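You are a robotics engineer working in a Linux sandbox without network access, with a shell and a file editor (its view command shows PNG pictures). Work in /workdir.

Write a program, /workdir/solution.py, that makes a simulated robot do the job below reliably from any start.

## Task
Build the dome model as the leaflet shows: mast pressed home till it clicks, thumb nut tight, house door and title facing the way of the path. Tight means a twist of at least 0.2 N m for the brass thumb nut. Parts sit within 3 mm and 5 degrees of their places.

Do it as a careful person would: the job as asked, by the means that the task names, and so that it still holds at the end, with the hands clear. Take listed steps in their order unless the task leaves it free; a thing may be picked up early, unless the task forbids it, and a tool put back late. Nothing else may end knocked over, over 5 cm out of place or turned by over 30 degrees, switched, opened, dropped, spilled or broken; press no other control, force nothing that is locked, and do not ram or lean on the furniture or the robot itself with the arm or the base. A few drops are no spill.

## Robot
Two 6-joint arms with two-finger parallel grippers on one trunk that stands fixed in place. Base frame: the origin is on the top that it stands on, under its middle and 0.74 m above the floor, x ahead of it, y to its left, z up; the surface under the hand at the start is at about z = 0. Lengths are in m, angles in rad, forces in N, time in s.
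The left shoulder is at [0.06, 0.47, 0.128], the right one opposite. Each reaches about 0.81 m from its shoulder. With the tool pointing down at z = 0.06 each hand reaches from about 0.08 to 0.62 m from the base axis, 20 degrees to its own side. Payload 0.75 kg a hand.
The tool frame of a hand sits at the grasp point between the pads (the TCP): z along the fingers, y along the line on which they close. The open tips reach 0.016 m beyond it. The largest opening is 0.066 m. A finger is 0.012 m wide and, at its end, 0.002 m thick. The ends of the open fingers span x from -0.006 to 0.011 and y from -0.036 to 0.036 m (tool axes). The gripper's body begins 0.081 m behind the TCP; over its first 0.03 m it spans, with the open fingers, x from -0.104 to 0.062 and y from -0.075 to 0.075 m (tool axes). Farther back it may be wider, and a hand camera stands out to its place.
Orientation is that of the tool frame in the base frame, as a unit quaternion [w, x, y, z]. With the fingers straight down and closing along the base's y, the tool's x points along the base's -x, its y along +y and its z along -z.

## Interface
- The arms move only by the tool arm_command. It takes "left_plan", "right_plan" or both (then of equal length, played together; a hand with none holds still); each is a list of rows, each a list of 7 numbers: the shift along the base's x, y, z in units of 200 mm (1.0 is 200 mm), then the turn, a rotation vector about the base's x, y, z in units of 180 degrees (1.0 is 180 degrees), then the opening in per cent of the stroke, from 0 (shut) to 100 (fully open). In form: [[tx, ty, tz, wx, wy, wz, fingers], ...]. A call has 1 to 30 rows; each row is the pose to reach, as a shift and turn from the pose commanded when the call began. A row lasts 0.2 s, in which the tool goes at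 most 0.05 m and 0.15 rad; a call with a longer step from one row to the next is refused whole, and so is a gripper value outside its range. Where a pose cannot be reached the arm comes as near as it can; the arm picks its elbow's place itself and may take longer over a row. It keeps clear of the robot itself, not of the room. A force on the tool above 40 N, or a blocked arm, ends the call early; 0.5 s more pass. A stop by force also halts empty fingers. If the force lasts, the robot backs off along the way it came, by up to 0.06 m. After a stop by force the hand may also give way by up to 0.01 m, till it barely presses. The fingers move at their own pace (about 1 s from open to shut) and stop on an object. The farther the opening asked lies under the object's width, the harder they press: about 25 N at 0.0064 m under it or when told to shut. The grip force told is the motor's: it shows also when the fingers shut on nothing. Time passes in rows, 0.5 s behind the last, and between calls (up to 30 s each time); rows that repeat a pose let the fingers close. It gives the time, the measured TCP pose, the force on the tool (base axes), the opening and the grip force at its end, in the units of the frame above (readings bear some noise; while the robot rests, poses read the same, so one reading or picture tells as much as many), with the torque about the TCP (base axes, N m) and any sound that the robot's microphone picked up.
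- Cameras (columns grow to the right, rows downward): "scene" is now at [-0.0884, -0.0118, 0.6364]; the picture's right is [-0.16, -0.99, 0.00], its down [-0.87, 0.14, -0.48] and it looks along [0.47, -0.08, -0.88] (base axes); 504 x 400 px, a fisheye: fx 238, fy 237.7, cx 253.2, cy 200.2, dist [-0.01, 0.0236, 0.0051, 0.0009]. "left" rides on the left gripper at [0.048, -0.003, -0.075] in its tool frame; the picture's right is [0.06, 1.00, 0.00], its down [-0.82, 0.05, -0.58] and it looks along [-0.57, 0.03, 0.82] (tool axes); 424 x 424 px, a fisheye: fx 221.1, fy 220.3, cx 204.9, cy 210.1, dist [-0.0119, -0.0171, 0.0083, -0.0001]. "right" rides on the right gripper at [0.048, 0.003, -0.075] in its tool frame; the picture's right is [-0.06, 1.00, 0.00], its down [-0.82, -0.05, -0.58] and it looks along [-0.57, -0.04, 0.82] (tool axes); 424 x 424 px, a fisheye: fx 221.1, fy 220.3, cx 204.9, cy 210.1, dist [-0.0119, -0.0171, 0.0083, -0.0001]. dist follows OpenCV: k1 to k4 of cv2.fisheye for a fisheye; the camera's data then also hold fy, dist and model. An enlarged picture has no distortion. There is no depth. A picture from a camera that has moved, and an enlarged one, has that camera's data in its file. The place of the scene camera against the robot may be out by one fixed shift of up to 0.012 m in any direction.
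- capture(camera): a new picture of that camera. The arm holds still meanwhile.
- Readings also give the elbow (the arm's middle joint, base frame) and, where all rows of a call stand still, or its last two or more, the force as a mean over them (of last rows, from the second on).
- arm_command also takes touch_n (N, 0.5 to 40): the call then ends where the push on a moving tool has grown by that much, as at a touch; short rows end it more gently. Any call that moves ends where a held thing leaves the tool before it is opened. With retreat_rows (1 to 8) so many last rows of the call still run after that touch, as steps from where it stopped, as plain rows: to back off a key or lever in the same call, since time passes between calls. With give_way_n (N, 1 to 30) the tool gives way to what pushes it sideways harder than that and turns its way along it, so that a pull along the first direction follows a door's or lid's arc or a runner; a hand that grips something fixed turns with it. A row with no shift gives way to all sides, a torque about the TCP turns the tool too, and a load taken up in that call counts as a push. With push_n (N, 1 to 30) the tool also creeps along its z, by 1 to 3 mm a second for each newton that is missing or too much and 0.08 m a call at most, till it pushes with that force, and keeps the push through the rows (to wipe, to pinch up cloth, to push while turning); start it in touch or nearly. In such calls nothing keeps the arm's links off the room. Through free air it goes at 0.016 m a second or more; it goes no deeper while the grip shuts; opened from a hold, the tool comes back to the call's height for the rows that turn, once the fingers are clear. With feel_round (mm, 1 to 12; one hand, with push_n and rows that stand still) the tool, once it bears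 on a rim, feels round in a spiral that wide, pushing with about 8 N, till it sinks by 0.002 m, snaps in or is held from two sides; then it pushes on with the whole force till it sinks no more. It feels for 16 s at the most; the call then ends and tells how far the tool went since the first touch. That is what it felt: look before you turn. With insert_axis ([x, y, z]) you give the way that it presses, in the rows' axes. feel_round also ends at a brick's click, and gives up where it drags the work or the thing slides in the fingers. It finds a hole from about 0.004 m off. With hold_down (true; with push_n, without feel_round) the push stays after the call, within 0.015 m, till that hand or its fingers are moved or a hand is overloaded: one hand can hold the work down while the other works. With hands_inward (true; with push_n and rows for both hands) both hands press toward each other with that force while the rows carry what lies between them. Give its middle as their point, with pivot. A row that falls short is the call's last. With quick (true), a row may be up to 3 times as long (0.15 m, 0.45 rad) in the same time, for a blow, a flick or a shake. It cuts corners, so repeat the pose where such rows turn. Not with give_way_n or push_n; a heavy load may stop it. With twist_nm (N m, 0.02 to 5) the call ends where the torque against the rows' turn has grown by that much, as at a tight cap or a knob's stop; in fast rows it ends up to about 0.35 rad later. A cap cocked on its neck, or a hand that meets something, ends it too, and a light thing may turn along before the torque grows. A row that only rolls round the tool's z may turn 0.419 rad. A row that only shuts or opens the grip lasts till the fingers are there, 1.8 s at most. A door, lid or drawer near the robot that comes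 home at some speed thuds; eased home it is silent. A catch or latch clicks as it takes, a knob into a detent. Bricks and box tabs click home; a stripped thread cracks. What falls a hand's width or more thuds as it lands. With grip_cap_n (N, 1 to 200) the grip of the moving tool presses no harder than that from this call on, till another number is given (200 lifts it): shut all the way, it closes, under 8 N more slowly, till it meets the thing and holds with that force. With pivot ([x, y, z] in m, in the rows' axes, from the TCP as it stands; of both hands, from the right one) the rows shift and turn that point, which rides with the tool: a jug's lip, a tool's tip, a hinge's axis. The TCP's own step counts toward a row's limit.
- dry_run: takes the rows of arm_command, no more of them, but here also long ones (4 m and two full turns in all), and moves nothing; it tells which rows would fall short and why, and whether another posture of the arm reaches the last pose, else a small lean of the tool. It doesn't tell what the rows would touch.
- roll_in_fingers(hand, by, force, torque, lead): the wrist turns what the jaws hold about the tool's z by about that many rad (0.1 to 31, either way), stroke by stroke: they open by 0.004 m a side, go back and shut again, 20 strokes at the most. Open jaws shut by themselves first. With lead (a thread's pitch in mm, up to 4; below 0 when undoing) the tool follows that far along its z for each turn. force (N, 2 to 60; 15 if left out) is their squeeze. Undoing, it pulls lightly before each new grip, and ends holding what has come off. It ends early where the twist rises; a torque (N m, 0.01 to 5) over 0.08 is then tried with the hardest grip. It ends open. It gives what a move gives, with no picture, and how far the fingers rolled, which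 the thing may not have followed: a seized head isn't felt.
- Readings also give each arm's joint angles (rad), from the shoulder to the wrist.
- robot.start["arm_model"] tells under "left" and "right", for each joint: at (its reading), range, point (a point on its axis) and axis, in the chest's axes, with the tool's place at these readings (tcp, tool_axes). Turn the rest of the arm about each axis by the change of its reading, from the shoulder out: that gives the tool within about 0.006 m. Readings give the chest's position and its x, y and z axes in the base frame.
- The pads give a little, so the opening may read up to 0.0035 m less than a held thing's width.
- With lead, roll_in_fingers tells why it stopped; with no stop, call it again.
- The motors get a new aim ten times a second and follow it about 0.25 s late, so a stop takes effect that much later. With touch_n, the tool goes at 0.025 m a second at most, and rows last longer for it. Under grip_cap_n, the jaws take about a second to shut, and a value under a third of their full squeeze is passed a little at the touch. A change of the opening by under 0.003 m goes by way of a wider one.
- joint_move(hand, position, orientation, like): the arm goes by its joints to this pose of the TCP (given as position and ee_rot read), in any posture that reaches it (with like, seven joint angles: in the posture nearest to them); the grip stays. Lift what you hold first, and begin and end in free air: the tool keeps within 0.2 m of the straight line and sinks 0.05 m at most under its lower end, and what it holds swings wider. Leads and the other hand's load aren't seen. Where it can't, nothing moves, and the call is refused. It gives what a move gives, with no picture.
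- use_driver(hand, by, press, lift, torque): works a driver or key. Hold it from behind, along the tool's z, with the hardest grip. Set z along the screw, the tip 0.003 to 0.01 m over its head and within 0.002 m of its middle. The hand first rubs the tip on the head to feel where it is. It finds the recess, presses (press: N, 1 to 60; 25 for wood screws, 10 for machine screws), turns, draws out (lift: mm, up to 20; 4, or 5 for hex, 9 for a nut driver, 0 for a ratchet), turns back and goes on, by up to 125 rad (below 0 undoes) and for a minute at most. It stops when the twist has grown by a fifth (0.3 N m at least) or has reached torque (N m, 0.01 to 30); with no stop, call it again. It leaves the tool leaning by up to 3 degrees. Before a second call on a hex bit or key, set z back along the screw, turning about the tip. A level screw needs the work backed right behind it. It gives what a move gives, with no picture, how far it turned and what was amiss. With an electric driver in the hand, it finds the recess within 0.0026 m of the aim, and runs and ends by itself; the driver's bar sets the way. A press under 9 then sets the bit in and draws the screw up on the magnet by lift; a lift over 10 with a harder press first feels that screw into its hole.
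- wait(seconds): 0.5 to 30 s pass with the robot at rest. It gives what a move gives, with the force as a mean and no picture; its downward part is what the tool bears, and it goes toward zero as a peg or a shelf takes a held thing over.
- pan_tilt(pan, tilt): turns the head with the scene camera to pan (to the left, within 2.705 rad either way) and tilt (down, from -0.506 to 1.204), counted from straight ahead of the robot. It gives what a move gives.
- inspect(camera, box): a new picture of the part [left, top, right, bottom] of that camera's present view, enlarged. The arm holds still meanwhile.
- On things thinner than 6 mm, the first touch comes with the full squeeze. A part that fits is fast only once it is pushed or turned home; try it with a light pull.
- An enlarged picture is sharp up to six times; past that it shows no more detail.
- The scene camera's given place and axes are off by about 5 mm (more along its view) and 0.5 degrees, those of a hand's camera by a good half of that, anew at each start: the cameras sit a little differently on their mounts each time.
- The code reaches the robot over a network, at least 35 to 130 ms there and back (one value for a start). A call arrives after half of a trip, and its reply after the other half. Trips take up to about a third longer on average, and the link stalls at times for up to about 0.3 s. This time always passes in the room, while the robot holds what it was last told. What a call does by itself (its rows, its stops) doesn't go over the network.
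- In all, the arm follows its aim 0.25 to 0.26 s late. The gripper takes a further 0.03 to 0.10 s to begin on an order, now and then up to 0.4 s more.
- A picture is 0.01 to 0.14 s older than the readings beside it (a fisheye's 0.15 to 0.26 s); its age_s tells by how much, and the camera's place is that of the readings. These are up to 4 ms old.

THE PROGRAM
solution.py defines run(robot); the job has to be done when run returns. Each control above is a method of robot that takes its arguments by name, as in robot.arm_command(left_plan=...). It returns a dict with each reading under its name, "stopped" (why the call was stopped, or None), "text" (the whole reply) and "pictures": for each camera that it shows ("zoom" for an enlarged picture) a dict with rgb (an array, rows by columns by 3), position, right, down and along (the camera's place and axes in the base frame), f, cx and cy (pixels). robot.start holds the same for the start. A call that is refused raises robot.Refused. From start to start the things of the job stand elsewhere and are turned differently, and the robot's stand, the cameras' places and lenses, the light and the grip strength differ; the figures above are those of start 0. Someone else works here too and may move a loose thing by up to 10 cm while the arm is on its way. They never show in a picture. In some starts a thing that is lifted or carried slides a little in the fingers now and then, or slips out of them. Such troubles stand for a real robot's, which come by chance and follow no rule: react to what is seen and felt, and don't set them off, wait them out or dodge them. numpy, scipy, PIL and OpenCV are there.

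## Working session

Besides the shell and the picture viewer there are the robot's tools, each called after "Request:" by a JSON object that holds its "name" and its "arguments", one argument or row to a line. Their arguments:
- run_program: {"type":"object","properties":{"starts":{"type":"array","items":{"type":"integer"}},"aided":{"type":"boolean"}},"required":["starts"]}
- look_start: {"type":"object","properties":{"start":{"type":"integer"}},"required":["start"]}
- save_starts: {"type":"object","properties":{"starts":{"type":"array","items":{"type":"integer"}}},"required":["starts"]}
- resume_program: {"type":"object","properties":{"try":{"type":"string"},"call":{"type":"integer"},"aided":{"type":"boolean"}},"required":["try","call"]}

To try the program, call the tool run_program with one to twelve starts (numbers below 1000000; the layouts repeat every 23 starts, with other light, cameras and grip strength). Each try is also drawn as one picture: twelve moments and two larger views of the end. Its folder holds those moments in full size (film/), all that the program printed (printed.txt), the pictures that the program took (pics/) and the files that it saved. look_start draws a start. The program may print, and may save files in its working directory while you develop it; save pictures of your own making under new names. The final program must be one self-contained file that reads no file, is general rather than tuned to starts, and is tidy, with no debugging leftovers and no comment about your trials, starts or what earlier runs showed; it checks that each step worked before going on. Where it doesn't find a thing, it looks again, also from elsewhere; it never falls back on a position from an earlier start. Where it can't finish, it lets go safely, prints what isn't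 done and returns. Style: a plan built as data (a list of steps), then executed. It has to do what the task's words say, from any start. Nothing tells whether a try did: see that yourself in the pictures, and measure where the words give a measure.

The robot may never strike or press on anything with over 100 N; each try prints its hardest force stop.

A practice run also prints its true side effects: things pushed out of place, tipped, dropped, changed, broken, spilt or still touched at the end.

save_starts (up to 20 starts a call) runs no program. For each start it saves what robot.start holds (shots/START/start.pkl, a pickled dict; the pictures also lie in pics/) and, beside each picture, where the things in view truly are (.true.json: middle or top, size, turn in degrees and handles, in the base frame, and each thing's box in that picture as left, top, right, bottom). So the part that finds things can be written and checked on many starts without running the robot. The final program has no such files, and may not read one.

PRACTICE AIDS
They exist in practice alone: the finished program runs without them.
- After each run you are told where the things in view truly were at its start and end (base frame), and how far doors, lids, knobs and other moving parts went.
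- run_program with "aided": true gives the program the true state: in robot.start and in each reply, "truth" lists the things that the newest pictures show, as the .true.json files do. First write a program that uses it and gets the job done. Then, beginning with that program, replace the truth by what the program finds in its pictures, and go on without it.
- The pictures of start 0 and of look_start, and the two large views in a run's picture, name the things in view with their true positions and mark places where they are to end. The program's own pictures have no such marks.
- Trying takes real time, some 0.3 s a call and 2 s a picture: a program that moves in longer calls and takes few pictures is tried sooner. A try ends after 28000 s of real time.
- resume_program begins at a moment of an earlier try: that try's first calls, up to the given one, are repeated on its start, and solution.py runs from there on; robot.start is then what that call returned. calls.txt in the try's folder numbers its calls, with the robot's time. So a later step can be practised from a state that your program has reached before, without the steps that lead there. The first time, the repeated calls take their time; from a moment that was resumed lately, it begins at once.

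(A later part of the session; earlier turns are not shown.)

```bash
cd /workdir && cat src/40_kinematics.py src/45_arm.py
```

```text
# ---------------------------------------------------------------- the arms

JOINTS = [0, 1, 3, 4, 5, 6]


def angle_about(axis, a, b):
    """The turn about the axis that takes direction a nearest to direction b."""
    return np.arctan2(np.cross(a, b) @ axis, (a * b).sum(-1) - (a @ axis) * (b @ axis))


def turns_about(axis, angles):
    K, angles = np.cross(np.eye(3), axis), np.asarray(angles)[..., None, None]
    return np.eye(3) + np.sin(angles) * K + (1 - np.cos(angles)) * (K @ K)


def gap_between(here, there):
    """The shift and the turn from one pose to another, in base axes."""
    return np.r_[there[:3, 3] - here[:3, 3], rotvec(there[:3, :3] @ here[:3, :3].T)]


def moved_by(T, six):
    return pose(rot(six[3:]) @ T[:3, :3], T[:3, 3] + six[:3])


def tool_reading(reply, side):
    w, x, y, z = reply[side + "_ee_rot"]
    return pose(Rotation.from_quat([x, y, z, w]).as_matrix(), reply[side + "_position"])


def camera_reading(picture):
    return pose(squared_up([picture["right"], picture["down"], picture["along"]]), picture["position"])


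class Linkage:
    """The kinematics of one arm, in the base frame."""

    def __init__(self, model, chest):
        self.limits = np.array(model["range"])[JOINTS]
        self.points, self.axes = np.array(model["point"])[JOINTS] + chest, unit(np.array(model["axis"])[JOINTS])
        self.tool = pose(squared_up(model["tool_axes"]), np.array(model["tcp"]) + chest)
        tool, self.points, axes = self.frames(-np.array(model["at"])[JOINTS])
        # With all joints at zero the arm stands upright in one plane; this takes the rounding out of the model.
        self.points[:, 1], self.points[2:, 0] = self.points[1, 1], self.points[2, 0]
        self.axes, self.tool = np.round(axes), pose(np.round(tool), (*self.points[2, :2], tool[2, 3]))
        self.shoulder = self.points[1]
        self.wrist = apply(inv(self.tool), self.points[4])

    def frames(self, q):
        """The tool's pose, and each joint's point and axis."""
        R, t, points, axes = np.eye(3), np.zeros(3), np.empty((6, 3)), np.empty((6, 3))
        for i, (point, axis) in enumerate(zip(self.points, self.axes)):
            points[i], axes[i] = R @ point + t, R @ axis
            R = R @ rot(axis * q[i])
            t = points[i] - R @ point
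        return pose(R, t) @ self.tool, points, axes

    def forward(self, q):
        return self.frames(q)[0]

    def jacobian(self, q):
        T, points, axes = self.frames(q)
        return T, np.c_[np.cross(axes, T[:3, 3] - points), axes].T

    def inverse(self, goals):
        """The joint angles, elbow up and wrist bent down, for one pose or an array of them; NaN where too far."""
        axes, upper, lower = self.axes, self.points[2] - self.shoulder, self.points[4] - self.points[2]
        span = goals[..., :3, :3] @ self.wrist + goals[..., :3, 3] - self.shoulder
        bend = ((span ** 2).sum(-1) - upper @ upper - lower @ lower) / (2 * norm(upper) * norm(lower))
        waist = angle_about(axes[0], cross(axes[1], UP), span)
        elbow = np.arccos(np.where(np.abs(bend) < 1, bend, np.nan)) - angle_about(axes[2], upper, lower)
        R = turns_about(axes[0], -waist)
        shoulder = angle_about(axes[1], upper + turns_about(axes[2], elbow) @ lower, (R @ span[..., None])[..., 0])
        rest = turns_about(axes[2], -elbow) @ turns_about(axes[1], -shoulder) @ R @ goals[..., :3, :3] @ self.tool[:3, :3].T
        pitch = np.arccos(np.clip(rest @ axes[5] @ axes[5], -1, 1))
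        roll = angle_about(axes[3], turns_about(axes[4], pitch) @ axes[5], rest @ axes[5])
        spin = angle_about(axes[5], axes[4], turns_about(axes[4], -pitch) @ turns_about(axes[3], -roll) @ rest @ axes[4])
        return np.stack([waist, shoulder, elbow, roll, pitch, spin], -1)


STROKE = 66 * MM
PAD = np.array([2.8, 0, 11]) * MM
FINGERS, PALM = {side: Shape(finger_faces(side)) for side in (1, -1)}, Shape(palm_faces())
ROW_UNITS = np.array([0.2, 0.2, 0.2, np.pi, np.pi, np.pi])
PLAY = spread(0.8, 0.5, 0.3, 0.15)
SLACK = np.array([0, 16, 15, 0, 6, 0]) * 1e-3
RUN_UP = (0, 0.25, 0.5, 0.7, 0.84, 0.94, 1)


class Trouble(Exception):
    """A step went wrong in a way that looking again and trying afresh may mend."""


class Camera:
    def __init__(self, rig, name, hand=None):
        picture = rig.robot.start["pictures"][name]
        self.rig, self.name, self.eye = rig, name, Body(name + " camera", T=camera_reading(picture))
        if hand:
            self.eye.T, self.eye.parent = inv(tool_reading(rig.robot.start, name)) @ self.eye.T, hand
        self.lens = View(picture, self.eye)

    def whole(self):
        return View(self.rig.call("capture", camera=self.name)["pictures"][self.name], self.eye)

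    def close_up(self, points):
        """An enlarged picture of these points, or None if they are out of view."""
        pixels, size = self.lens.pixels(points), self.lens.size
        middle = (pixels.min(0) + pixels.max(0)) / 2
        if not self.lens.inside(middle, 10):
            return None
        half = np.clip(np.ptp(pixels, axis=0).max() / 2, size[0] / 12, 130)
        middle = np.clip(middle, half, size - half)
        box = [int(x) for x in (*(middle - half), *(middle + half))]
        return View(self.rig.call("inspect", camera=self.name, box=box)["pictures"]["zoom"], self.eye)


class Arm:
    """One arm: where its hand truly is, and how to bring it to a pose in spite of soft, sticky joints.

    The true pose differs from the reading by a shift of the base, an offset in each joint and some play in the
    hand. These fifteen errors are learnt from the pictures.
    """

    def __init__(self, rig, side):
        start = rig.robot.start
        self.rig, self.side = rig, side
        self.link = Linkage(start["arm_model"][side], np.array(start["chest position"]))
        self.hand = Body(side + " hand", PALM)
        self.fingers = {s: Body("finger", shape, parent=self.hand) for s, shape in FINGERS.items()}
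        self.camera = Camera(rig, side, self.hand)
        self.errors = np.zeros(15)
        self.cov = block_diag(np.diag([10, 10, 3]) ** 2 * MM ** 2, np.diag([1.5, 1, 1, 3, 2, 3]) ** 2 * DEG ** 2, PLAY)
        self.opening, self.held, self.grasp = STROKE, None, None
        self.aimed = tool_reading(start, side)
        self.read(start)

    def read(self, reply):
        """Takes the readings; the tool's position is told more finely than the joints, so it refines them."""
        q = np.array(reply[self.side + "_joint angles"])[JOINTS]
        T, J = self.link.jacobian(q)
        miss = reply[self.side + "_position"] - T[:3, 3]
        self.q = q + J[:3].T @ np.linalg.solve(J[:3] @ J[:3].T + 0.01 * np.eye(3), miss)
        self.gap = reply[self.side + "_finger_gap"]
        self.hand.T = self.pose_at(self.q)
        for side, finger in self.fingers.items():
            finger.T = shift(0, side * self.gap / 2)

    def pose_at(self, q):
        return shift(*self.errors[:3]) @ self.link.forward(q + self.errors[3:9]) @ nudge(self.errors[9:])

    def angles_for(self, T):
        """The joint readings at which the hand is truly at this pose, or at each of these."""
        return self.link.inverse(shift(*-self.errors[:3]) @ T @ inv(nudge(self.errors[9:]))) - self.errors[3:9]

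    def _slopes(self):
        T, J = self.link.jacobian(self.q + self.errors[3:9])
        return np.c_[block_diag(T[:3, :3].T, T[:3, :3].T) @ np.c_[np.eye(6, 3), J], np.eye(6)]

    def doubt(self):
        slopes = self._slopes()
        return slopes @ self.cov @ slopes.T

    def learn(self, left):
        """Takes in the hand's pose as a fit has set it; left is the covariance that the fit leaves."""
        seen, before = self.hand.T, self.doubt()
        gain = self.cov @ self._slopes().T @ np.linalg.inv(before)
        self.errors += gain @ six_of(inv(self.pose_at(self.q)) @ seen)
        self.errors[9:] = six_of(nudge(self.errors[9:]) @ inv(self.pose_at(self.q)) @ seen)
        self.cov -= gain @ (before - left) @ gain.T
        self.cov[9:, 9:] += 0.3 * PLAY

    def forget_play(self):
        self.errors[9:] = 0
        self.cov = block_diag(self.cov[:9, :9] + np.diag([0.3 * MM] * 3 + [0.05 * DEG] * 6) ** 2, PLAY)
        self.hand.T = self.pose_at(self.q)

    def send(self, shifts, **options):
        """One call with a row for each of these shifts and turns, which count from the present aim."""
        rows = [[*(six / ROW_UNITS).tolist(), 100 * self.opening / STROKE] for six in shifts]
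        reply = self.rig.call("arm_command", **{self.side + "_plan": rows}, **options)
        self.aimed = moved_by(self.aimed, shifts[-1])
        if reply["stopped"]:
            raise Trouble(f"the {self.side} arm was stopped: {reply['stopped']}")
        return reply

    def anchor(self):
        """Sends the arm to where it is, so that its aim is known."""
        self.aimed = self.link.forward(self.q)
        x, y, z, w = Rotation.from_matrix(self.aimed[:3, :3]).as_quat().tolist()
        self.rig.call("joint_move", hand=self.side, position=self.aimed[:3, 3].tolist(), orientation=[w, x, y, z],
                      like=np.insert(self.q, 2, 0).tolist())

    def roll(self, angle, sink=0.0, stride=0.4):
        """Turns the last joint alone, while the hand sinks by so much."""
        calls = int(abs(angle) / min(3.0, 29 * stride)) + 1
        for _ in range(calls):
            shares = np.linspace(0, 1 / calls, int(abs(angle) / calls / stride) + 2)[1:, None]
            reply = self.send(shares * np.r_[self.aim(-sink * UP)[:3], angle * self.aimed[:3, 2]])
        return reply

    def follow(self, path, rest=0):
        """Moves through these joint angles, then rests for some rows; each leg makes up for what the last missed."""
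        poses = [self.link.forward(q) for q in [self.q, *path]]
        cuts = sorted({0, len(path), *range(len(path) - 3, 3, -10)})
        for first, last in zip(cuts, cuts[1:]):
            leg = poses[max(first, 1):last + 1] + poses[-1:] * rest * (last == len(path))
            self.send([gap_between(self.link.forward(self.q), T) for T in leg])
            miss = gap_between(self.link.forward(self.q), poses[last])
            trace("   leg", miss / U)
            if norm(miss[:3]) > 0.045 or norm(miss[3:]) > 0.14:
                raise Trouble(f"the {self.side} arm fell short")

    def sweep(self, corners, stride=0.035, turn=0.12):
        """Joint angles along straight lines through these, near enough to each other to be rows."""
        path = []
        for q0, q1 in zip(corners, corners[1:]):
            poses = [self.link.forward(q) for q in np.linspace(q0, q1, 7)]
            gaps = 6 * np.linalg.norm([gap_between(a, b).reshape(2, 3) for a, b in zip(poses, poses[1:])], axis=2)
            path += list(np.linspace(q0, q1, int((gaps / (stride, turn)).max()) + 2)[1:])
        return path

    def move(self, goal, stride=0.012, rest=0):
        """Goes to the pose along a straight line."""
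        gap = gap_between(self.hand.T, goal)
        count = int(max(norm(gap[:3]) / stride, norm(gap[3:]) / 0.06)) + 1
        path = self.angles_for(np.array([moved_by(self.hand.T, gap * (i + 1) / count) for i in range(count)]))
        if not (path[:, 2].min() > 0.29 and np.abs(np.diff([self.q, *path], axis=0)).max() < 0.6):
            raise Trouble(f"the {self.side} arm cannot reach along a straight line")
        self.follow(path, rest)

    def rates(self, by, turn=(0, 0, 0)):
        """The changes of the joints for a small true shift and turn of the hand."""
        return np.linalg.solve(self.link.jacobian(self.q + self.errors[3:9])[1], np.r_[by, turn])

    def aim(self, by, turn=(0, 0, 0)):
        """The row for a small true shift and turn; the joints follow a row with no turn in it most evenly."""
        return self.link.jacobian(self.q)[1] @ self.rates(by, turn) * np.repeat([1, norm(turn) > 0], 3)

    def slide(self, by):
        count = int(norm(by) / 0.006) + 1
        self.send(np.linspace(0, self.aim(by), count + 1)[1:])

    def withdraw(self, by, came):
        """Moves by so much after it came in that direction; first the joints that reverse take up their slack."""
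        slack = self.link.jacobian(self.q)[1] @ (SLACK * (np.sign(self.rates(by)) - np.sign(self.rates(came))) / 2)
        self.send(slack + np.linspace(0, 1, int(norm(by) / 0.006) + 3)[:, None] ** 1.5 * self.aim(by))

    def misses(self, goal, points, way):
        """From these points of the hand to where the goal puts them: how far along the way, and each one's rest."""
        misses = apply(goal, points) - apply(self.hand.T, points)
        return misses.mean(0) @ way, misses - np.outer(misses @ way, way)

    def line_up(self, goal, points, way, within, turn_within=1.2 * DEG):
        """Brings these points of the hand onto their lines along the way, at about the goal.

        Friction holds each joint back by the same amount whenever it comes from the same side. So the hand takes
        the same short run-up again and again, each time aimed by what it missed before.
        """
        travel = self.rates(way * 20 * MM)[:3]
        travel = np.where(travel < -2e-3, -1, 1) * np.maximum(np.abs(travel), (0.022, 0, 0.028))
        _, joints, axes = self.link.frames(self.q)
        run_up = np.r_[travel @ np.cross(axes[:3], joints[4] - joints[:3]), 0, 0, 0]
        for attempt in range(9):
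            (ahead, aside), turn = self.misses(goal, points, way), gap_between(self.hand.T, goal)[3:]
            ease, worst = 1 + max(0, attempt - 2) / 5, np.linalg.norm(aside, axis=1).max()
            askew = norm(turn) > turn_within * ease or np.linalg.norm(aside - aside.mean(0), axis=1).max() > 0.7 * within * ease
            trace("   line", round(ahead / MM, 1), aside.ravel() / MM, turn / DEG, "T" * bool(askew))
            if attempt and worst < within * ease and not askew:
                return
            turn *= askew and (attempt > 0 or norm(turn) > 2 * DEG)
            by = aside.mean(0) + (ahead - 3 * MM * (attempt == 0)) * way - cross(turn, self.hand.T[:3, :3] @ np.mean(points, 0))
            top = self.aim(by, turn) - run_up
            self.send([*np.linspace(0, top, int(norm(top[:3]) / 0.01) + 2)[1:], *(top + share * run_up for share in RUN_UP)])

    def creep(self, goal, points, way, beyond=0.0):
        """Goes along the way in small steps to the goal, or so far beyond, unless it is held up; returns what lacks."""
        (ahead, aside), lead = self.misses(goal, points, way), 0.0
        while lead < 4.5 * MM and ahead + beyond > 0.8 * MM:
            step = min(3 * MM, ahead + beyond)
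            self.slide(step * way + np.clip(0.5 * aside.mean(0), -0.12 * step, 0.12 * step))
            before, (ahead, aside) = ahead, self.misses(goal, points, way)
            lead = max(0.0, 0.8 * lead + max(step, 1.5 * MM) - (before - ahead))
            trace("   creep", round(ahead / MM, 1), aside.ravel() / MM, round(lead / MM, 1), self.rig.robot.last[self.side + "_wrist_force"])
        return ahead

    def has_lost_hold(self):
        return self.gap < max(MM, self.grasp.width - 5 * MM)

    def open_to(self, gap):
        self.opening = float(np.clip(gap, 0, STROKE))
        self.send([np.zeros(6)] * 3)
```

```bash
cd /workdir && cat src/50_rig.py src/60_plan.py
```

```text
# ---------------------------------------------------------------- what is where

ON_TABLE, ROUGHLY = spread(1.5, 0.15, 0.04, 0.4), spread(6, 1.2, 1, 5)
LOOSE, SEATED, FAST = spread(2.5, 1.5, 1.5, 4), spread(0.7, 1.5, 1.5, 2.5), spread(0.1, 0.1, 0.15, 0.2)
IN_FINGERS = np.diag([2.5 * MM, 0.7 * MM, 2.5 * MM, 2.5 * DEG, 4 * DEG, 2 * DEG]) ** 2
STANDS = {BOARD: 20 * MM, RACK: 9 * MM, HOLDER: 9 * MM}
Sighting = collections.namedtuple("Sighting", "merit support score T")


class Thing(Body):
    """A body of a known kind; known tells whether it has been found, fast whether it has clicked home."""

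    def __init__(self, name, kind, T=None, parent=None):
        super().__init__(name, kind.shape, T, parent)
        self.kind, self.known, self.fast = kind, False, False

    @property
    def middle(self):
        return apply(self.world, self.kind.middle)

    def loosely(self, cov):
        """The covariance in its own axes of a spread that is meant about its middle, in upright axes."""
        return spread_about(pose(self.world[:3, :3].T, self.kind.middle), cov)

    def settle(self):
        """Lays a loose thing level where it is nearly so, and keeps it out of the table."""
        for up in (self.T[:3, :3] @ rest[2, :3] for rest in self.kind.rests):
            if angle_between(up, UP) < 5 * DEG:
                self.T = pose(swing(up, UP) @ self.T[:3, :3], self.middle) @ shift(*-self.kind.middle)
        self.T = shift(z=max(0, -apply(self.T, self.shape.points)[:, 2].min())) @ self.T


class Rig:
    """The robot, and what its cameras have told of the things round it."""

    def __init__(self, robot, things):
        self.robot, self.things = robot, things
        self.heard, self.views = [], []
        self.arms = [Arm(self, side) for side in ("left", "right")]
        self.camera = Camera(self, "scene")
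        self.stand = Body("robot", Shape(stand_faces([arm.link.shoulder for arm in self.arms])))
        for arm in self.arms:
            self.true_up_camera(arm)

    def call(self, name, **arguments):
        try:
            reply = getattr(self.robot, name)(**arguments)
        except self.robot.Refused as refusal:
            raise Trouble(f"{name} was refused: {refusal}") from refusal
        self.heard += [str(reply["heard"])] if reply.get("heard") else []
        if "left_position" in reply:
            for arm in self.arms:
                arm.read(reply)
        return reply

    def other(self, arm):
        return self.arms[arm is self.arms[0]]

    def holder_of(self, thing):
        return next((arm for arm in self.arms if arm.held is thing), None)

    def known(self):
        return [thing for thing in self.things if thing.known]

    def riders(self, thing):
        """The things that stand in or on this one."""
        return [other for other in self.things if thing in other.chain()[1:]]

    def scene(self):
        return self.known() + [body for arm in self.arms for body in (arm.hand, *arm.fingers.values())]

    def slack(self, thing):
        """How far a thing may be from where it was last seen."""
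        if thing.kind in STANDS:
            return ON_TABLE
        if self.holder_of(thing):
            return spread_about(inv(thing.T) @ shift(*PAD), IN_FINGERS)
        return FAST if thing.fast else SEATED if thing.parent else thing.loosely(LOOSE)

    def fit(self, views, wanted, free, needed, least=0.4, **options):
        """A fit that is kept only where it bears out the needed bodies; the hands that took part learn from it."""
        arms = [arm for arm in self.arms if any(arm.hand in body.chain() for body in wanted + [v.eye for v in views])]
        free = {**{arm.hand: arm.doubt() for arm in arms}, **free}
        before = [body.T for body in free]
        fit = Fit(views, wanted, free, self.scene(), **options)
        missed = [body for body in needed if fit.support(body) < least]
        trace_fit(self, fit, views, before, missed)
        if missed:
            for body, T in zip(free, before):
                body.T = T
        else:
            for arm in arms:
                arm.learn(fit.doubt(arm.hand))
        return missed

    def look(self, arm, needed, focus, also=()):
        """Looks with all three cameras and sets the poses right; returns the needed things that are not there."""
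        views = [arm.camera.whole(), self.camera.close_up(focus), self.other(arm).camera.close_up(focus)]
        self.views = views = [view for view in views if view]
        stands = [thing for thing in self.known() if thing.kind in STANDS and norm(thing.at - focus.mean(0)) < 0.35]
        wanted = list(dict.fromkeys([*needed, *also, *stands]))
        free = {thing: self.slack(thing) for thing in wanted}
        return (self.fit(views, wanted, free, needed, reaches=(14, 7, 4))
                and self.fit(views, wanted, {thing: 6 * cov for thing, cov in free.items()}, needed, reaches=(36, 12, 4), tries=20))

    def tell_front(self, thing):
        """Turns the thing round if the newest views bear out its front better on the other side."""
        def merit(T):
            thing.T = T
            return (Fit(self.views, [thing], {thing: FAST}, self.scene(), reaches=(3,), tries=1).hit - 0.5).sum()

        seen, turned = thing.T, thing.T @ turn_z(np.pi)
        merits = merit(seen), merit(turned)
        trace("front", np.array(merits))
        thing.T = turned if merits[1] > merits[0] + 10 else seen

    def still_there(self, thing):
        """Checks with the scene camera that a thing is about where it was."""
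        group, close = [thing] + self.riders(thing), self.camera.close_up(ball(thing.middle, 1.3 * thing.kind.radius))
        slack = self.slack(thing) if thing.parent else thing.loosely(4 * ON_TABLE if thing.kind in STANDS else ROUGHLY)
        return close and not self.fit([close], group, {thing: slack}, [thing], 0.6, reaches=(16, 8, 4))

    def true_up_camera(self, arm):
        """Finds how a hand's camera sits on its mount, from the fingers in its picture."""
        eye, tips = arm.camera.eye, Body("fingertips", T=shift(z=16 * MM), parent=arm.hand)
        eye.attach(tips)
        Fit([arm.camera.lens], list(arm.fingers.values()), {tips: spread(3, 3, 0.8, 0.8)}, reaches=(20, 10, 5, 3), tries=12)
        eye.attach(arm.hand)

    def true_up_scene(self, board):
        """Sets the scene camera's pose so that the board lies flat on the table."""
        corners = apply(board.world, rectangle(130, 110, 0) * MM)
        views = [self.camera.close_up(ball(corner, 0.1)) for corner in corners]
        if self.fit(views, [board], {board: ROUGHLY}, [board], reaches=(12, 6, 3)):
            raise Trouble("the board is not seen clearly")
        flat = shift(*board.at[:2], STANDS[BOARD]) @ turn_z(heading(board.T[:, 0]))
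        self.camera.eye.T, board.T = flat @ inv(board.T) @ self.camera.eye.T, flat

    def level_at(self, point, thing):
        for stand in self.known():
            if stand.kind in STANDS and thing.kind not in STANDS:
                local, points = apply(inv(stand.world), point), stand.shape.points
                if (local > points.min(0))[:2].all() and (local < points.max(0))[:2].all():
                    return STANDS[stand.kind]
        return 0.0

    def covers(self, thing):
        """The triangles of known things in front of which the thing can hardly show."""
        covers = [np.zeros((0, 3, 3))]
        for other in self.known():
            tris = apply(other.world, other.shape.tris)
            behind = thing.kind not in STANDS and (other.kind in STANDS or other.kind is LEAFLET)
            covers.append(tris[tris[..., 2].mean(1) > 0.7 * thing.kind.height + 0.02] if behind else tris)
        return np.concatenate(covers)

    def sightings(self, thing, camera, view, doubt):
        """Searches the camera's whole view for the thing, and tries the likeliest places close up, one by one."""
        kind, group = thing.kind, [thing] + self.riders(thing)
        balance, covers = white_balance(view), self.covers(thing)

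        def fitted(close, score, T):
            thing.attach(None, T)
            fit = Fit([close], group, {thing: thing.loosely(doubt)}, self.scene(), (20, 8, 4))
            support = fit.hit.sum() / (len(fit.hit) + 8)
            return Sighting(support + 0.7 * score, support, score, thing.T)

        search = Search(view, balance, group, covers)
        rough = [max((found[0] for found in search.guesses(spot, self.level_at(spot, thing))), key=FIRST)
                 for spot in search.spots(7)]
        for _, T in sorted(rough, key=FIRST, reverse=True)[:4]:
            spot = apply(T, kind.middle)
            close = camera.close_up(ball(spot, 1.4 * kind.radius))
            if close:
                search = Search(close, balance * exposure(view, close), group, covers)
                best = max((fitted(close, *guess) for found in search.guesses(spot, self.level_at(spot, thing))
                            for guess in distinct(found, 6 // len(kind.rests))), key=FIRST)
                beside = [best.T @ shift(y=side * 34 * MM) for side in (1, -1) if kind is RACK]
                yield max([best] + [fitted(close, best.score, T) for T in beside], key=FIRST)

    def find(self, thing, camera, view, doubt=ROUGHLY):
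        """Sets the thing, with what stands in it, where the camera shows it; tells whether it does."""
        group, parent, best = [thing] + self.riders(thing), thing.parent, Sighting(0, 0, 0, thing.world)
        for member in group:
            member.known = False
        for seen in self.sightings(thing, camera, view, doubt):
            trace("find", thing.name, thing.middle / MM, round(heading(seen.T[:, 0]) / DEG), seen.T[2, :3], f'{seen.support:.2f}/{seen.score:.2f}')
            if seen.support > 0.55 and seen.score > 0.2:
                best = max(best, seen, key=FIRST)
            if best.merit > 1.1:
                break
        thing.attach(None if best.merit else parent, best.T)
        for member in group:
            member.known = best.merit > 0
        return thing.known


def distinct(found, count):
    """The first few of these scored poses that are turned differently."""
    kept = []
    for score, T in found:
        if len(kept) < count and all(norm(rotvec(inv(T) @ other)) > 0.3 for _, other in kept):
            kept.append((score, T))
    return kept


# ---------------------------------------------------------------- choosing grasps and ways

Grasp = collections.namedtuple("Grasp", "T width cost")
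Place = collections.namedtuple("Place", "base T")

TIP_CLOUD = FINGERS[1].cloud(4 * MM)[FINGERS[1].cloud(4 * MM)[:, 2] > -35 * MM]
KNUCKLE_CLOUD = FINGERS[1].cloud(9 * MM)[FINGERS[1].cloud(9 * MM)[:, 2] <= -35 * MM]
JOINT_RANGE = np.array([(-2.6, 2.6), (-1.7, 1.12), (0.42, 2.95), (-2.2, 2.2), (0.3, 2.07), (-2.9, 2.9)])
JOINT_EASE = np.array([(-2.0, 2.0), (-1.5, 0.95), (0.75, 2.7), (-1.2, 1.2), (0.6, 1.95), (-2.6, 2.6)])
PALM_CORNERS = PALM.points[PALM.points[:, 2] > -0.15]
STAND_OFF, TOUCHING, ROOMY = 60 * MM, 1.5 * MM, 25 * MM


def spare_for(width):
    """The opening with which the fingers come to a thing of this width."""
    return min(STROKE, 1.15 * width + 14 * MM)


def hand_clouds(gap):
    """Points on the fingertips and on the rest of a hand, in the tool's axes."""
    tips, knuckles = (np.vstack([(points + (0, gap / 2, 0)) * (1, side, 1) for side in (1, -1)])
                      for points in (TIP_CLOUD, KNUCKLE_CLOUD))
    return tips, np.vstack([knuckles, PALM.cloud(14 * MM)])


def limb_cloud(arm, q):
    """Points on the forearm and the upper half of the upper arm."""
    joints = arm.link.frames(q + arm.errors[3:9])[1] + arm.errors[:3]
    ends = ((joints[1] + joints[2]) / 2, joints[2]), (joints[2], joints[4])
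    return np.vstack([np.linspace(a, b, 12) + side for a, b in ends for side in ball(0, 0.035)])


def strain(arm, poses):
    """How awkward each of these poses is for the arm; infinite where it is out of reach."""
    q = arm.angles_for(poses)
    wrist = poses[..., :3, :3] @ arm.link.wrist + poses[..., :3, 3] - arm.link.shoulder
    fine = ((q > JOINT_RANGE[:, 0]) & (q < JOINT_RANGE[:, 1])).all(-1) & (np.linalg.norm(wrist[..., :2], axis=-1) > 0.11)
    beyond = (q - np.clip(q, *JOINT_EASE.T)) / np.abs(JOINT_RANGE - JOINT_EASE).min(1)
    return np.where(fine, (beyond ** 2).sum(-1) + 0.02 * q[..., 5] ** 2, np.inf)


@functools.cache
def grasps_of(kind):
    """The tool's poses on a part, but for those that its likenesses add."""
    grasps, room, tips = [], Room([kind.shape.cloud(2 * MM)], floor=False), np.array([(-2, 0, 16), (8, 0, 16)]) * MM
    for rank, (point, axis, width) in enumerate(kind.pinches):
        straight = unit(cross(axis, cross(axis, UP)))
        for angle in (0, *(side * a for a in (10, 20, 30, 45, 60, 75, 90, 110, 135) for side in (1, -1))):
            z = rot(axis * angle * DEG) @ straight
            for y in (axis, -axis):
                T = pose(np.c_[cross(y, z), y, z], point) @ shift(*-PAD * (kind is not NUT, 1, 1))
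                for rest in kind.rests:
                    down = -(rest @ T)[2, 2]
                    if down > 0.45 and abs((rest @ T)[2, 1]) < 0.2:
                        T = T @ shift(z=min(0, apply(rest @ T, tips)[:, 2].min() - 1.3 * MM) / down)
                if all(room.round_hand(T @ shift(z=-back), spare_for(width)) > 2 * MM for back in (0, 0.015, 0.03)):
                    grasps.append(Grasp(T, width, 0.25 * rank + 0.4 * (kind is RIB and T[0, 0] < 0)))
    return grasps


class Room:
    """Things to keep clear of, as points on their surfaces."""

    def __init__(self, clouds, floor=True):
        self.tree, self.floor = cKDTree(np.vstack(clouds), balanced_tree=False, compact_nodes=False), floor

    def round(self, points, most=ROOMY):
        """How near these points come to anything, up to most."""
        nearest = min(most, self.tree.query(points, distance_upper_bound=most)[0].min())
        return min(nearest, points[:, 2].min() + TOUCHING) if self.floor else nearest

    def round_hand(self, T, gap, most=10 * MM):
        tips, bulk = hand_clouds(gap)
        return min(self.round(apply(T, tips), most), self.round(apply(T, bulk), most + 8 * MM) - 8 * MM)

    def round_arm(self, arm, q, gap, most=10 * MM):
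        limbs = self.round(limb_cloud(arm, q), most + 15 * MM) - 15 * MM
        return min(limbs, self.round_hand(arm.pose_at(q), gap, most))

    def round_load(self, arm, q):
        """The room round the arm at these joint angles and round what it holds."""
        if not arm.held:
            return self.round_arm(arm, q, max(arm.gap, arm.opening), ROOMY)
        load = apply(arm.pose_at(q) @ arm.held.T, arm.held.shape.cloud(5 * MM))
        return min(self.round_arm(arm, q, arm.gap, ROOMY), self.round(load))


def room_of(rig, without=None, arms=()):
    """The known things, the low clutter in line with the leaflet, the robot's stand and these arms."""
    clouds = [apply(thing.world, thing.shape.cloud()) for thing in rig.known() if thing is not without]
    clouds.append(rig.stand.shape.cloud(8 * MM))
    for leaflet in (thing for thing in rig.known() if thing.kind is LEAFLET):
        clouds.append(apply(leaflet.world, np.mgrid[0.06:0.2:0.01, -0.55:0.55:0.01, 0.04:0.041].reshape(3, -1).T))
    if not all(thing.known for thing in rig.things if thing.kind in STANDS):
        clouds.append(np.mgrid[0.1:0.7:0.01, -0.6:0.6:0.01, 0.15:0.151].reshape(3, -1).T)
    for arm in arms:
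        clouds += [apply(arm.hand.T, np.vstack(hand_clouds(arm.gap))), limb_cloud(arm, arm.q)]
    return Room(clouds)


def way_to(rig, arm, goal):
    """Joint angles through which the arm and its load get to the goal with room to spare."""
    room, end, rng = room_of(rig, arm.held, [rig.other(arm)]), arm.angles_for(goal), np.random.default_rng(0)
    if np.isnan(end).any():
        raise Trouble(f"the {arm.side} arm cannot reach")
    ends = [(arm.pose_at(q)[:3, 3], 0.75 * room.round_load(arm, q) - MM) for q in (arm.q, end)]
    low, high = np.minimum.reduce([arm.q, end, JOINT_EASE[:, 0]]), np.maximum.reduce([arm.q, end, JOINT_EASE[:, 1]])

    def is_clear(q):
        at = arm.pose_at(q)[:3, 3]
        return room.round_load(arm, q) >= min(0.95 * ROOMY, *(least + 0.2 * norm(at - place) for place, least in ends))

    back = np.array([0, -1, 0, 0, 1, 0])
    for attempt in range(400):
        if attempt < 36:
            lifts = 0.1 * np.array(sorted(itertools.product(range(6), repeat=2), key=sum)[attempt])
            vias = [q + lift * back for q, lift in zip((arm.q, end), lifts) if lift]
        else:
            vias = [q + rng.uniform(0, 0.6) * back + rng.normal(size=6) * attempt / 800 for q in (arm.q, end)]
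        corners = [arm.q, *(np.clip(q, low, high) for q in vias), end]
        checks = arm.sweep(corners, 0.015, 0.08)
        if all(is_clear(checks[i]) for i in rng.permutation(len(checks))):
            return arm.sweep(corners)
    raise Trouble(f"no clear way for the {arm.side} arm")


def world_of(place):
    return place.T if place.base is None else place.base.world @ place.T


class Route:
    """The cheapest way of taking a part to its seat; where no one grasp will do, it is set down in between.

    sockets are other places in which the part may stand for a while; shunned lists poses at which an arm has failed.
    """

    def __init__(self, rig, part, seat, sockets=(), shunned=()):
        self.rig, self.part, self.shunned, self.room = rig, part, shunned, room_of(rig, part)
        self.likes = np.array(part.kind.likes)
        self.places, self.sockets = [Place(part.parent, part.T), seat], list(sockets)

    def rise(self, place):
        """How far the part has to go up from this place to be free of everything."""
        points, heights = apply(world_of(place), self.part.shape.cloud(5 * MM)), np.arange(0.03, 0.16, 0.01)
        return next((z for z in heights if self.room.round(points + z * UP) > 0.7 * ROOMY), heights[-1])

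    def table_places(self):
        """Free places on the table between the arms."""
        kind, spots = self.part.kind, []
        grid = np.mgrid[0.06:0.52:0.02, -0.3:0.31:0.02, 0.015:0.016].reshape(3, -1).T
        free = self.room.tree.query(grid)[0] - kind.radius
        far = np.max([np.linalg.norm(grid - arm.link.shoulder, axis=1) for arm in self.rig.arms], axis=0)
        for i in np.argsort(far - 3 * np.minimum(free, 0.04)):
            if free[i] > 0.012 and len(spots) < 10 and all(norm(grid[i] - spot) > 0.07 for spot in spots):
                spots.append(grid[i])
        rest = kind.rests[0]
        return [Place(None, shift(*spot[:2]) @ turn_z(yaw) @ rest) for spot in spots for yaw in kind.yaws(rest, 30)]

    def reach_costs(self, place, holds):
        """For each hold and likeness, the cost of the hand's pose at this place, as far as the arm alone goes."""
        rise, costs = self.rise(place) if place.base else 0.04, []
        for arm, group in itertools.groupby(holds, key=lambda hold: hold[0]):
            hands = world_of(place) @ self.likes @ np.array([grasp.T for _, grasp in group])[:, None]
            fine = (hands[..., 2, 2] < 0) & ((hands[..., 2, :3] @ PALM_CORNERS.T).min(-1) + hands[..., 2, 3] > 0.012)
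            if self.part.kind is NUT and place.base:
                fine &= hands[..., 2, 2] < -0.995
            for T in (T for other, T in self.shunned if other is arm):
                fine &= np.abs((hands - T)[..., :3, :] * (1, 1, 1, 20)).max((-1, -2)) > 0.3
            cost, hands = np.full(fine.shape, np.inf), hands[fine]
            cost[fine] = strain(arm, np.array([hands, hands @ shift(z=-STAND_OFF), shift(z=rise) @ hands])).max(0)
            cost[fine] += (np.arccos(np.minimum(-hands[:, 2, 2], 1)) / (55 * DEG)) ** 2
            costs.append(cost)
        return np.concatenate(costs), rise

    def room_cost(self, arm, hand, width, rise):
        """The cost of what is near as the open hand comes to this pose and goes straight up from it."""
        least = self.room.round_arm(arm, arm.angles_for(hand), spare_for(width))
        for T in [hand @ shift(z=-STAND_OFF * k / 3) for k in (1, 2, 3)] + [shift(z=z) @ hand for z in (0.015, rise / 2, rise)]:
            if least < TOUCHING:
                return np.inf
            least = min(least, self.room.round_hand(T, spare_for(width)))
        return 1.5 * (1 - least / (10 * MM)) ** 2

    def search(self, places, holds, held):
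        """The cost of the best route, and its steps as indices of place, hold and likeness."""
        costs, rises = zip(*(self.reach_costs(place, holds) for place in places))
        costs, checked = np.array(costs), set()
        if held:
            costs[0], costs[0, -1, 0] = np.inf, 0
            checked.add((0, len(holds) - 1, 0))
        tolls = np.array([0, 0] + [2 + (place.base is None and len(self.sockets) > 0) for place in places[2:]])
        own, best = np.array([grasp.cost for _, grasp in holds]), costs.min(2)
        while True:
            total, steps = cheapest(best, own, tolls)
            steps = [(p, h, int(costs[p, h].argmin())) for p, h in steps]
            if checked.issuperset(steps):
                return total, steps
            for p, h, k in set(steps) - checked:
                arm, grasp = holds[h]
                costs[p, h, k] += self.room_cost(arm, world_of(places[p]) @ self.likes[k] @ grasp.T, grasp.width, rises[p])
                best[p, h] = costs[p, h].min()
            checked.update(steps)

    def next_leg(self):
        """The arm and its grasp, the place that it should bring the part to, and the part's likeness there."""
        holder = self.rig.holder_of(self.part)
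        holds = [(arm, grasp) for arm in self.rig.arms for grasp in grasps_of(self.part.kind)]
        if holder:
            holds.append((holder, holder.grasp._replace(T=inv(self.part.T), cost=0)))
        places = self.places
        total, steps = self.search(places, holds, holder)
        if total > 4:
            places = self.places + self.sockets + self.table_places()
            total, steps = self.search(places, holds, holder)
        if total == np.inf:
            raise Trouble(f"no grasp takes the {self.part.name} to its place")
        (_, h, first), (p, _, second) = steps[:2]
        arm, grasp = holds[h]
        trace("plan", self.part.name, round(total, 2), [(p, holds[h][0].side[0], h, round(angle_between((world_of(places[p]) @ self.likes[k] @ holds[h][1].T)[:3, 2], -UP) / DEG)) for p, h, k in steps])
        return arm, grasp._replace(T=self.likes[first] @ grasp.T), places[p], self.likes[second] @ inv(self.likes[first])


def cheapest(costs, own, tolls):
    """The cheapest chain of holds from place 0 to place 1: its cost and its pairs of place and hold.

    costs has a row for each place and a column for each hold; own is each hold's cost and tolls each place's.
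    """
    reach, trail, totals = np.where(np.arange(len(costs)) == 0, 0, np.inf), [], []
    for _ in range(3):
        taking = reach[:, None] + costs
        leaving = taking.min(0) + own + costs
        reach = leaving.min(1) + tolls
        trail.append((taking.argmin(0), leaving.argmin(1)))
        totals.append(reach[1])
    steps, place = [], 1
    for taken_at, left_by in trail[int(np.argmin(totals))::-1] if min(totals) < np.inf else ():
        hold = int(left_by[place])
        steps[:0] = [(int(taken_at[hold]), hold), (place, hold)]
        place = steps[0][0]
    return min(totals), steps
```

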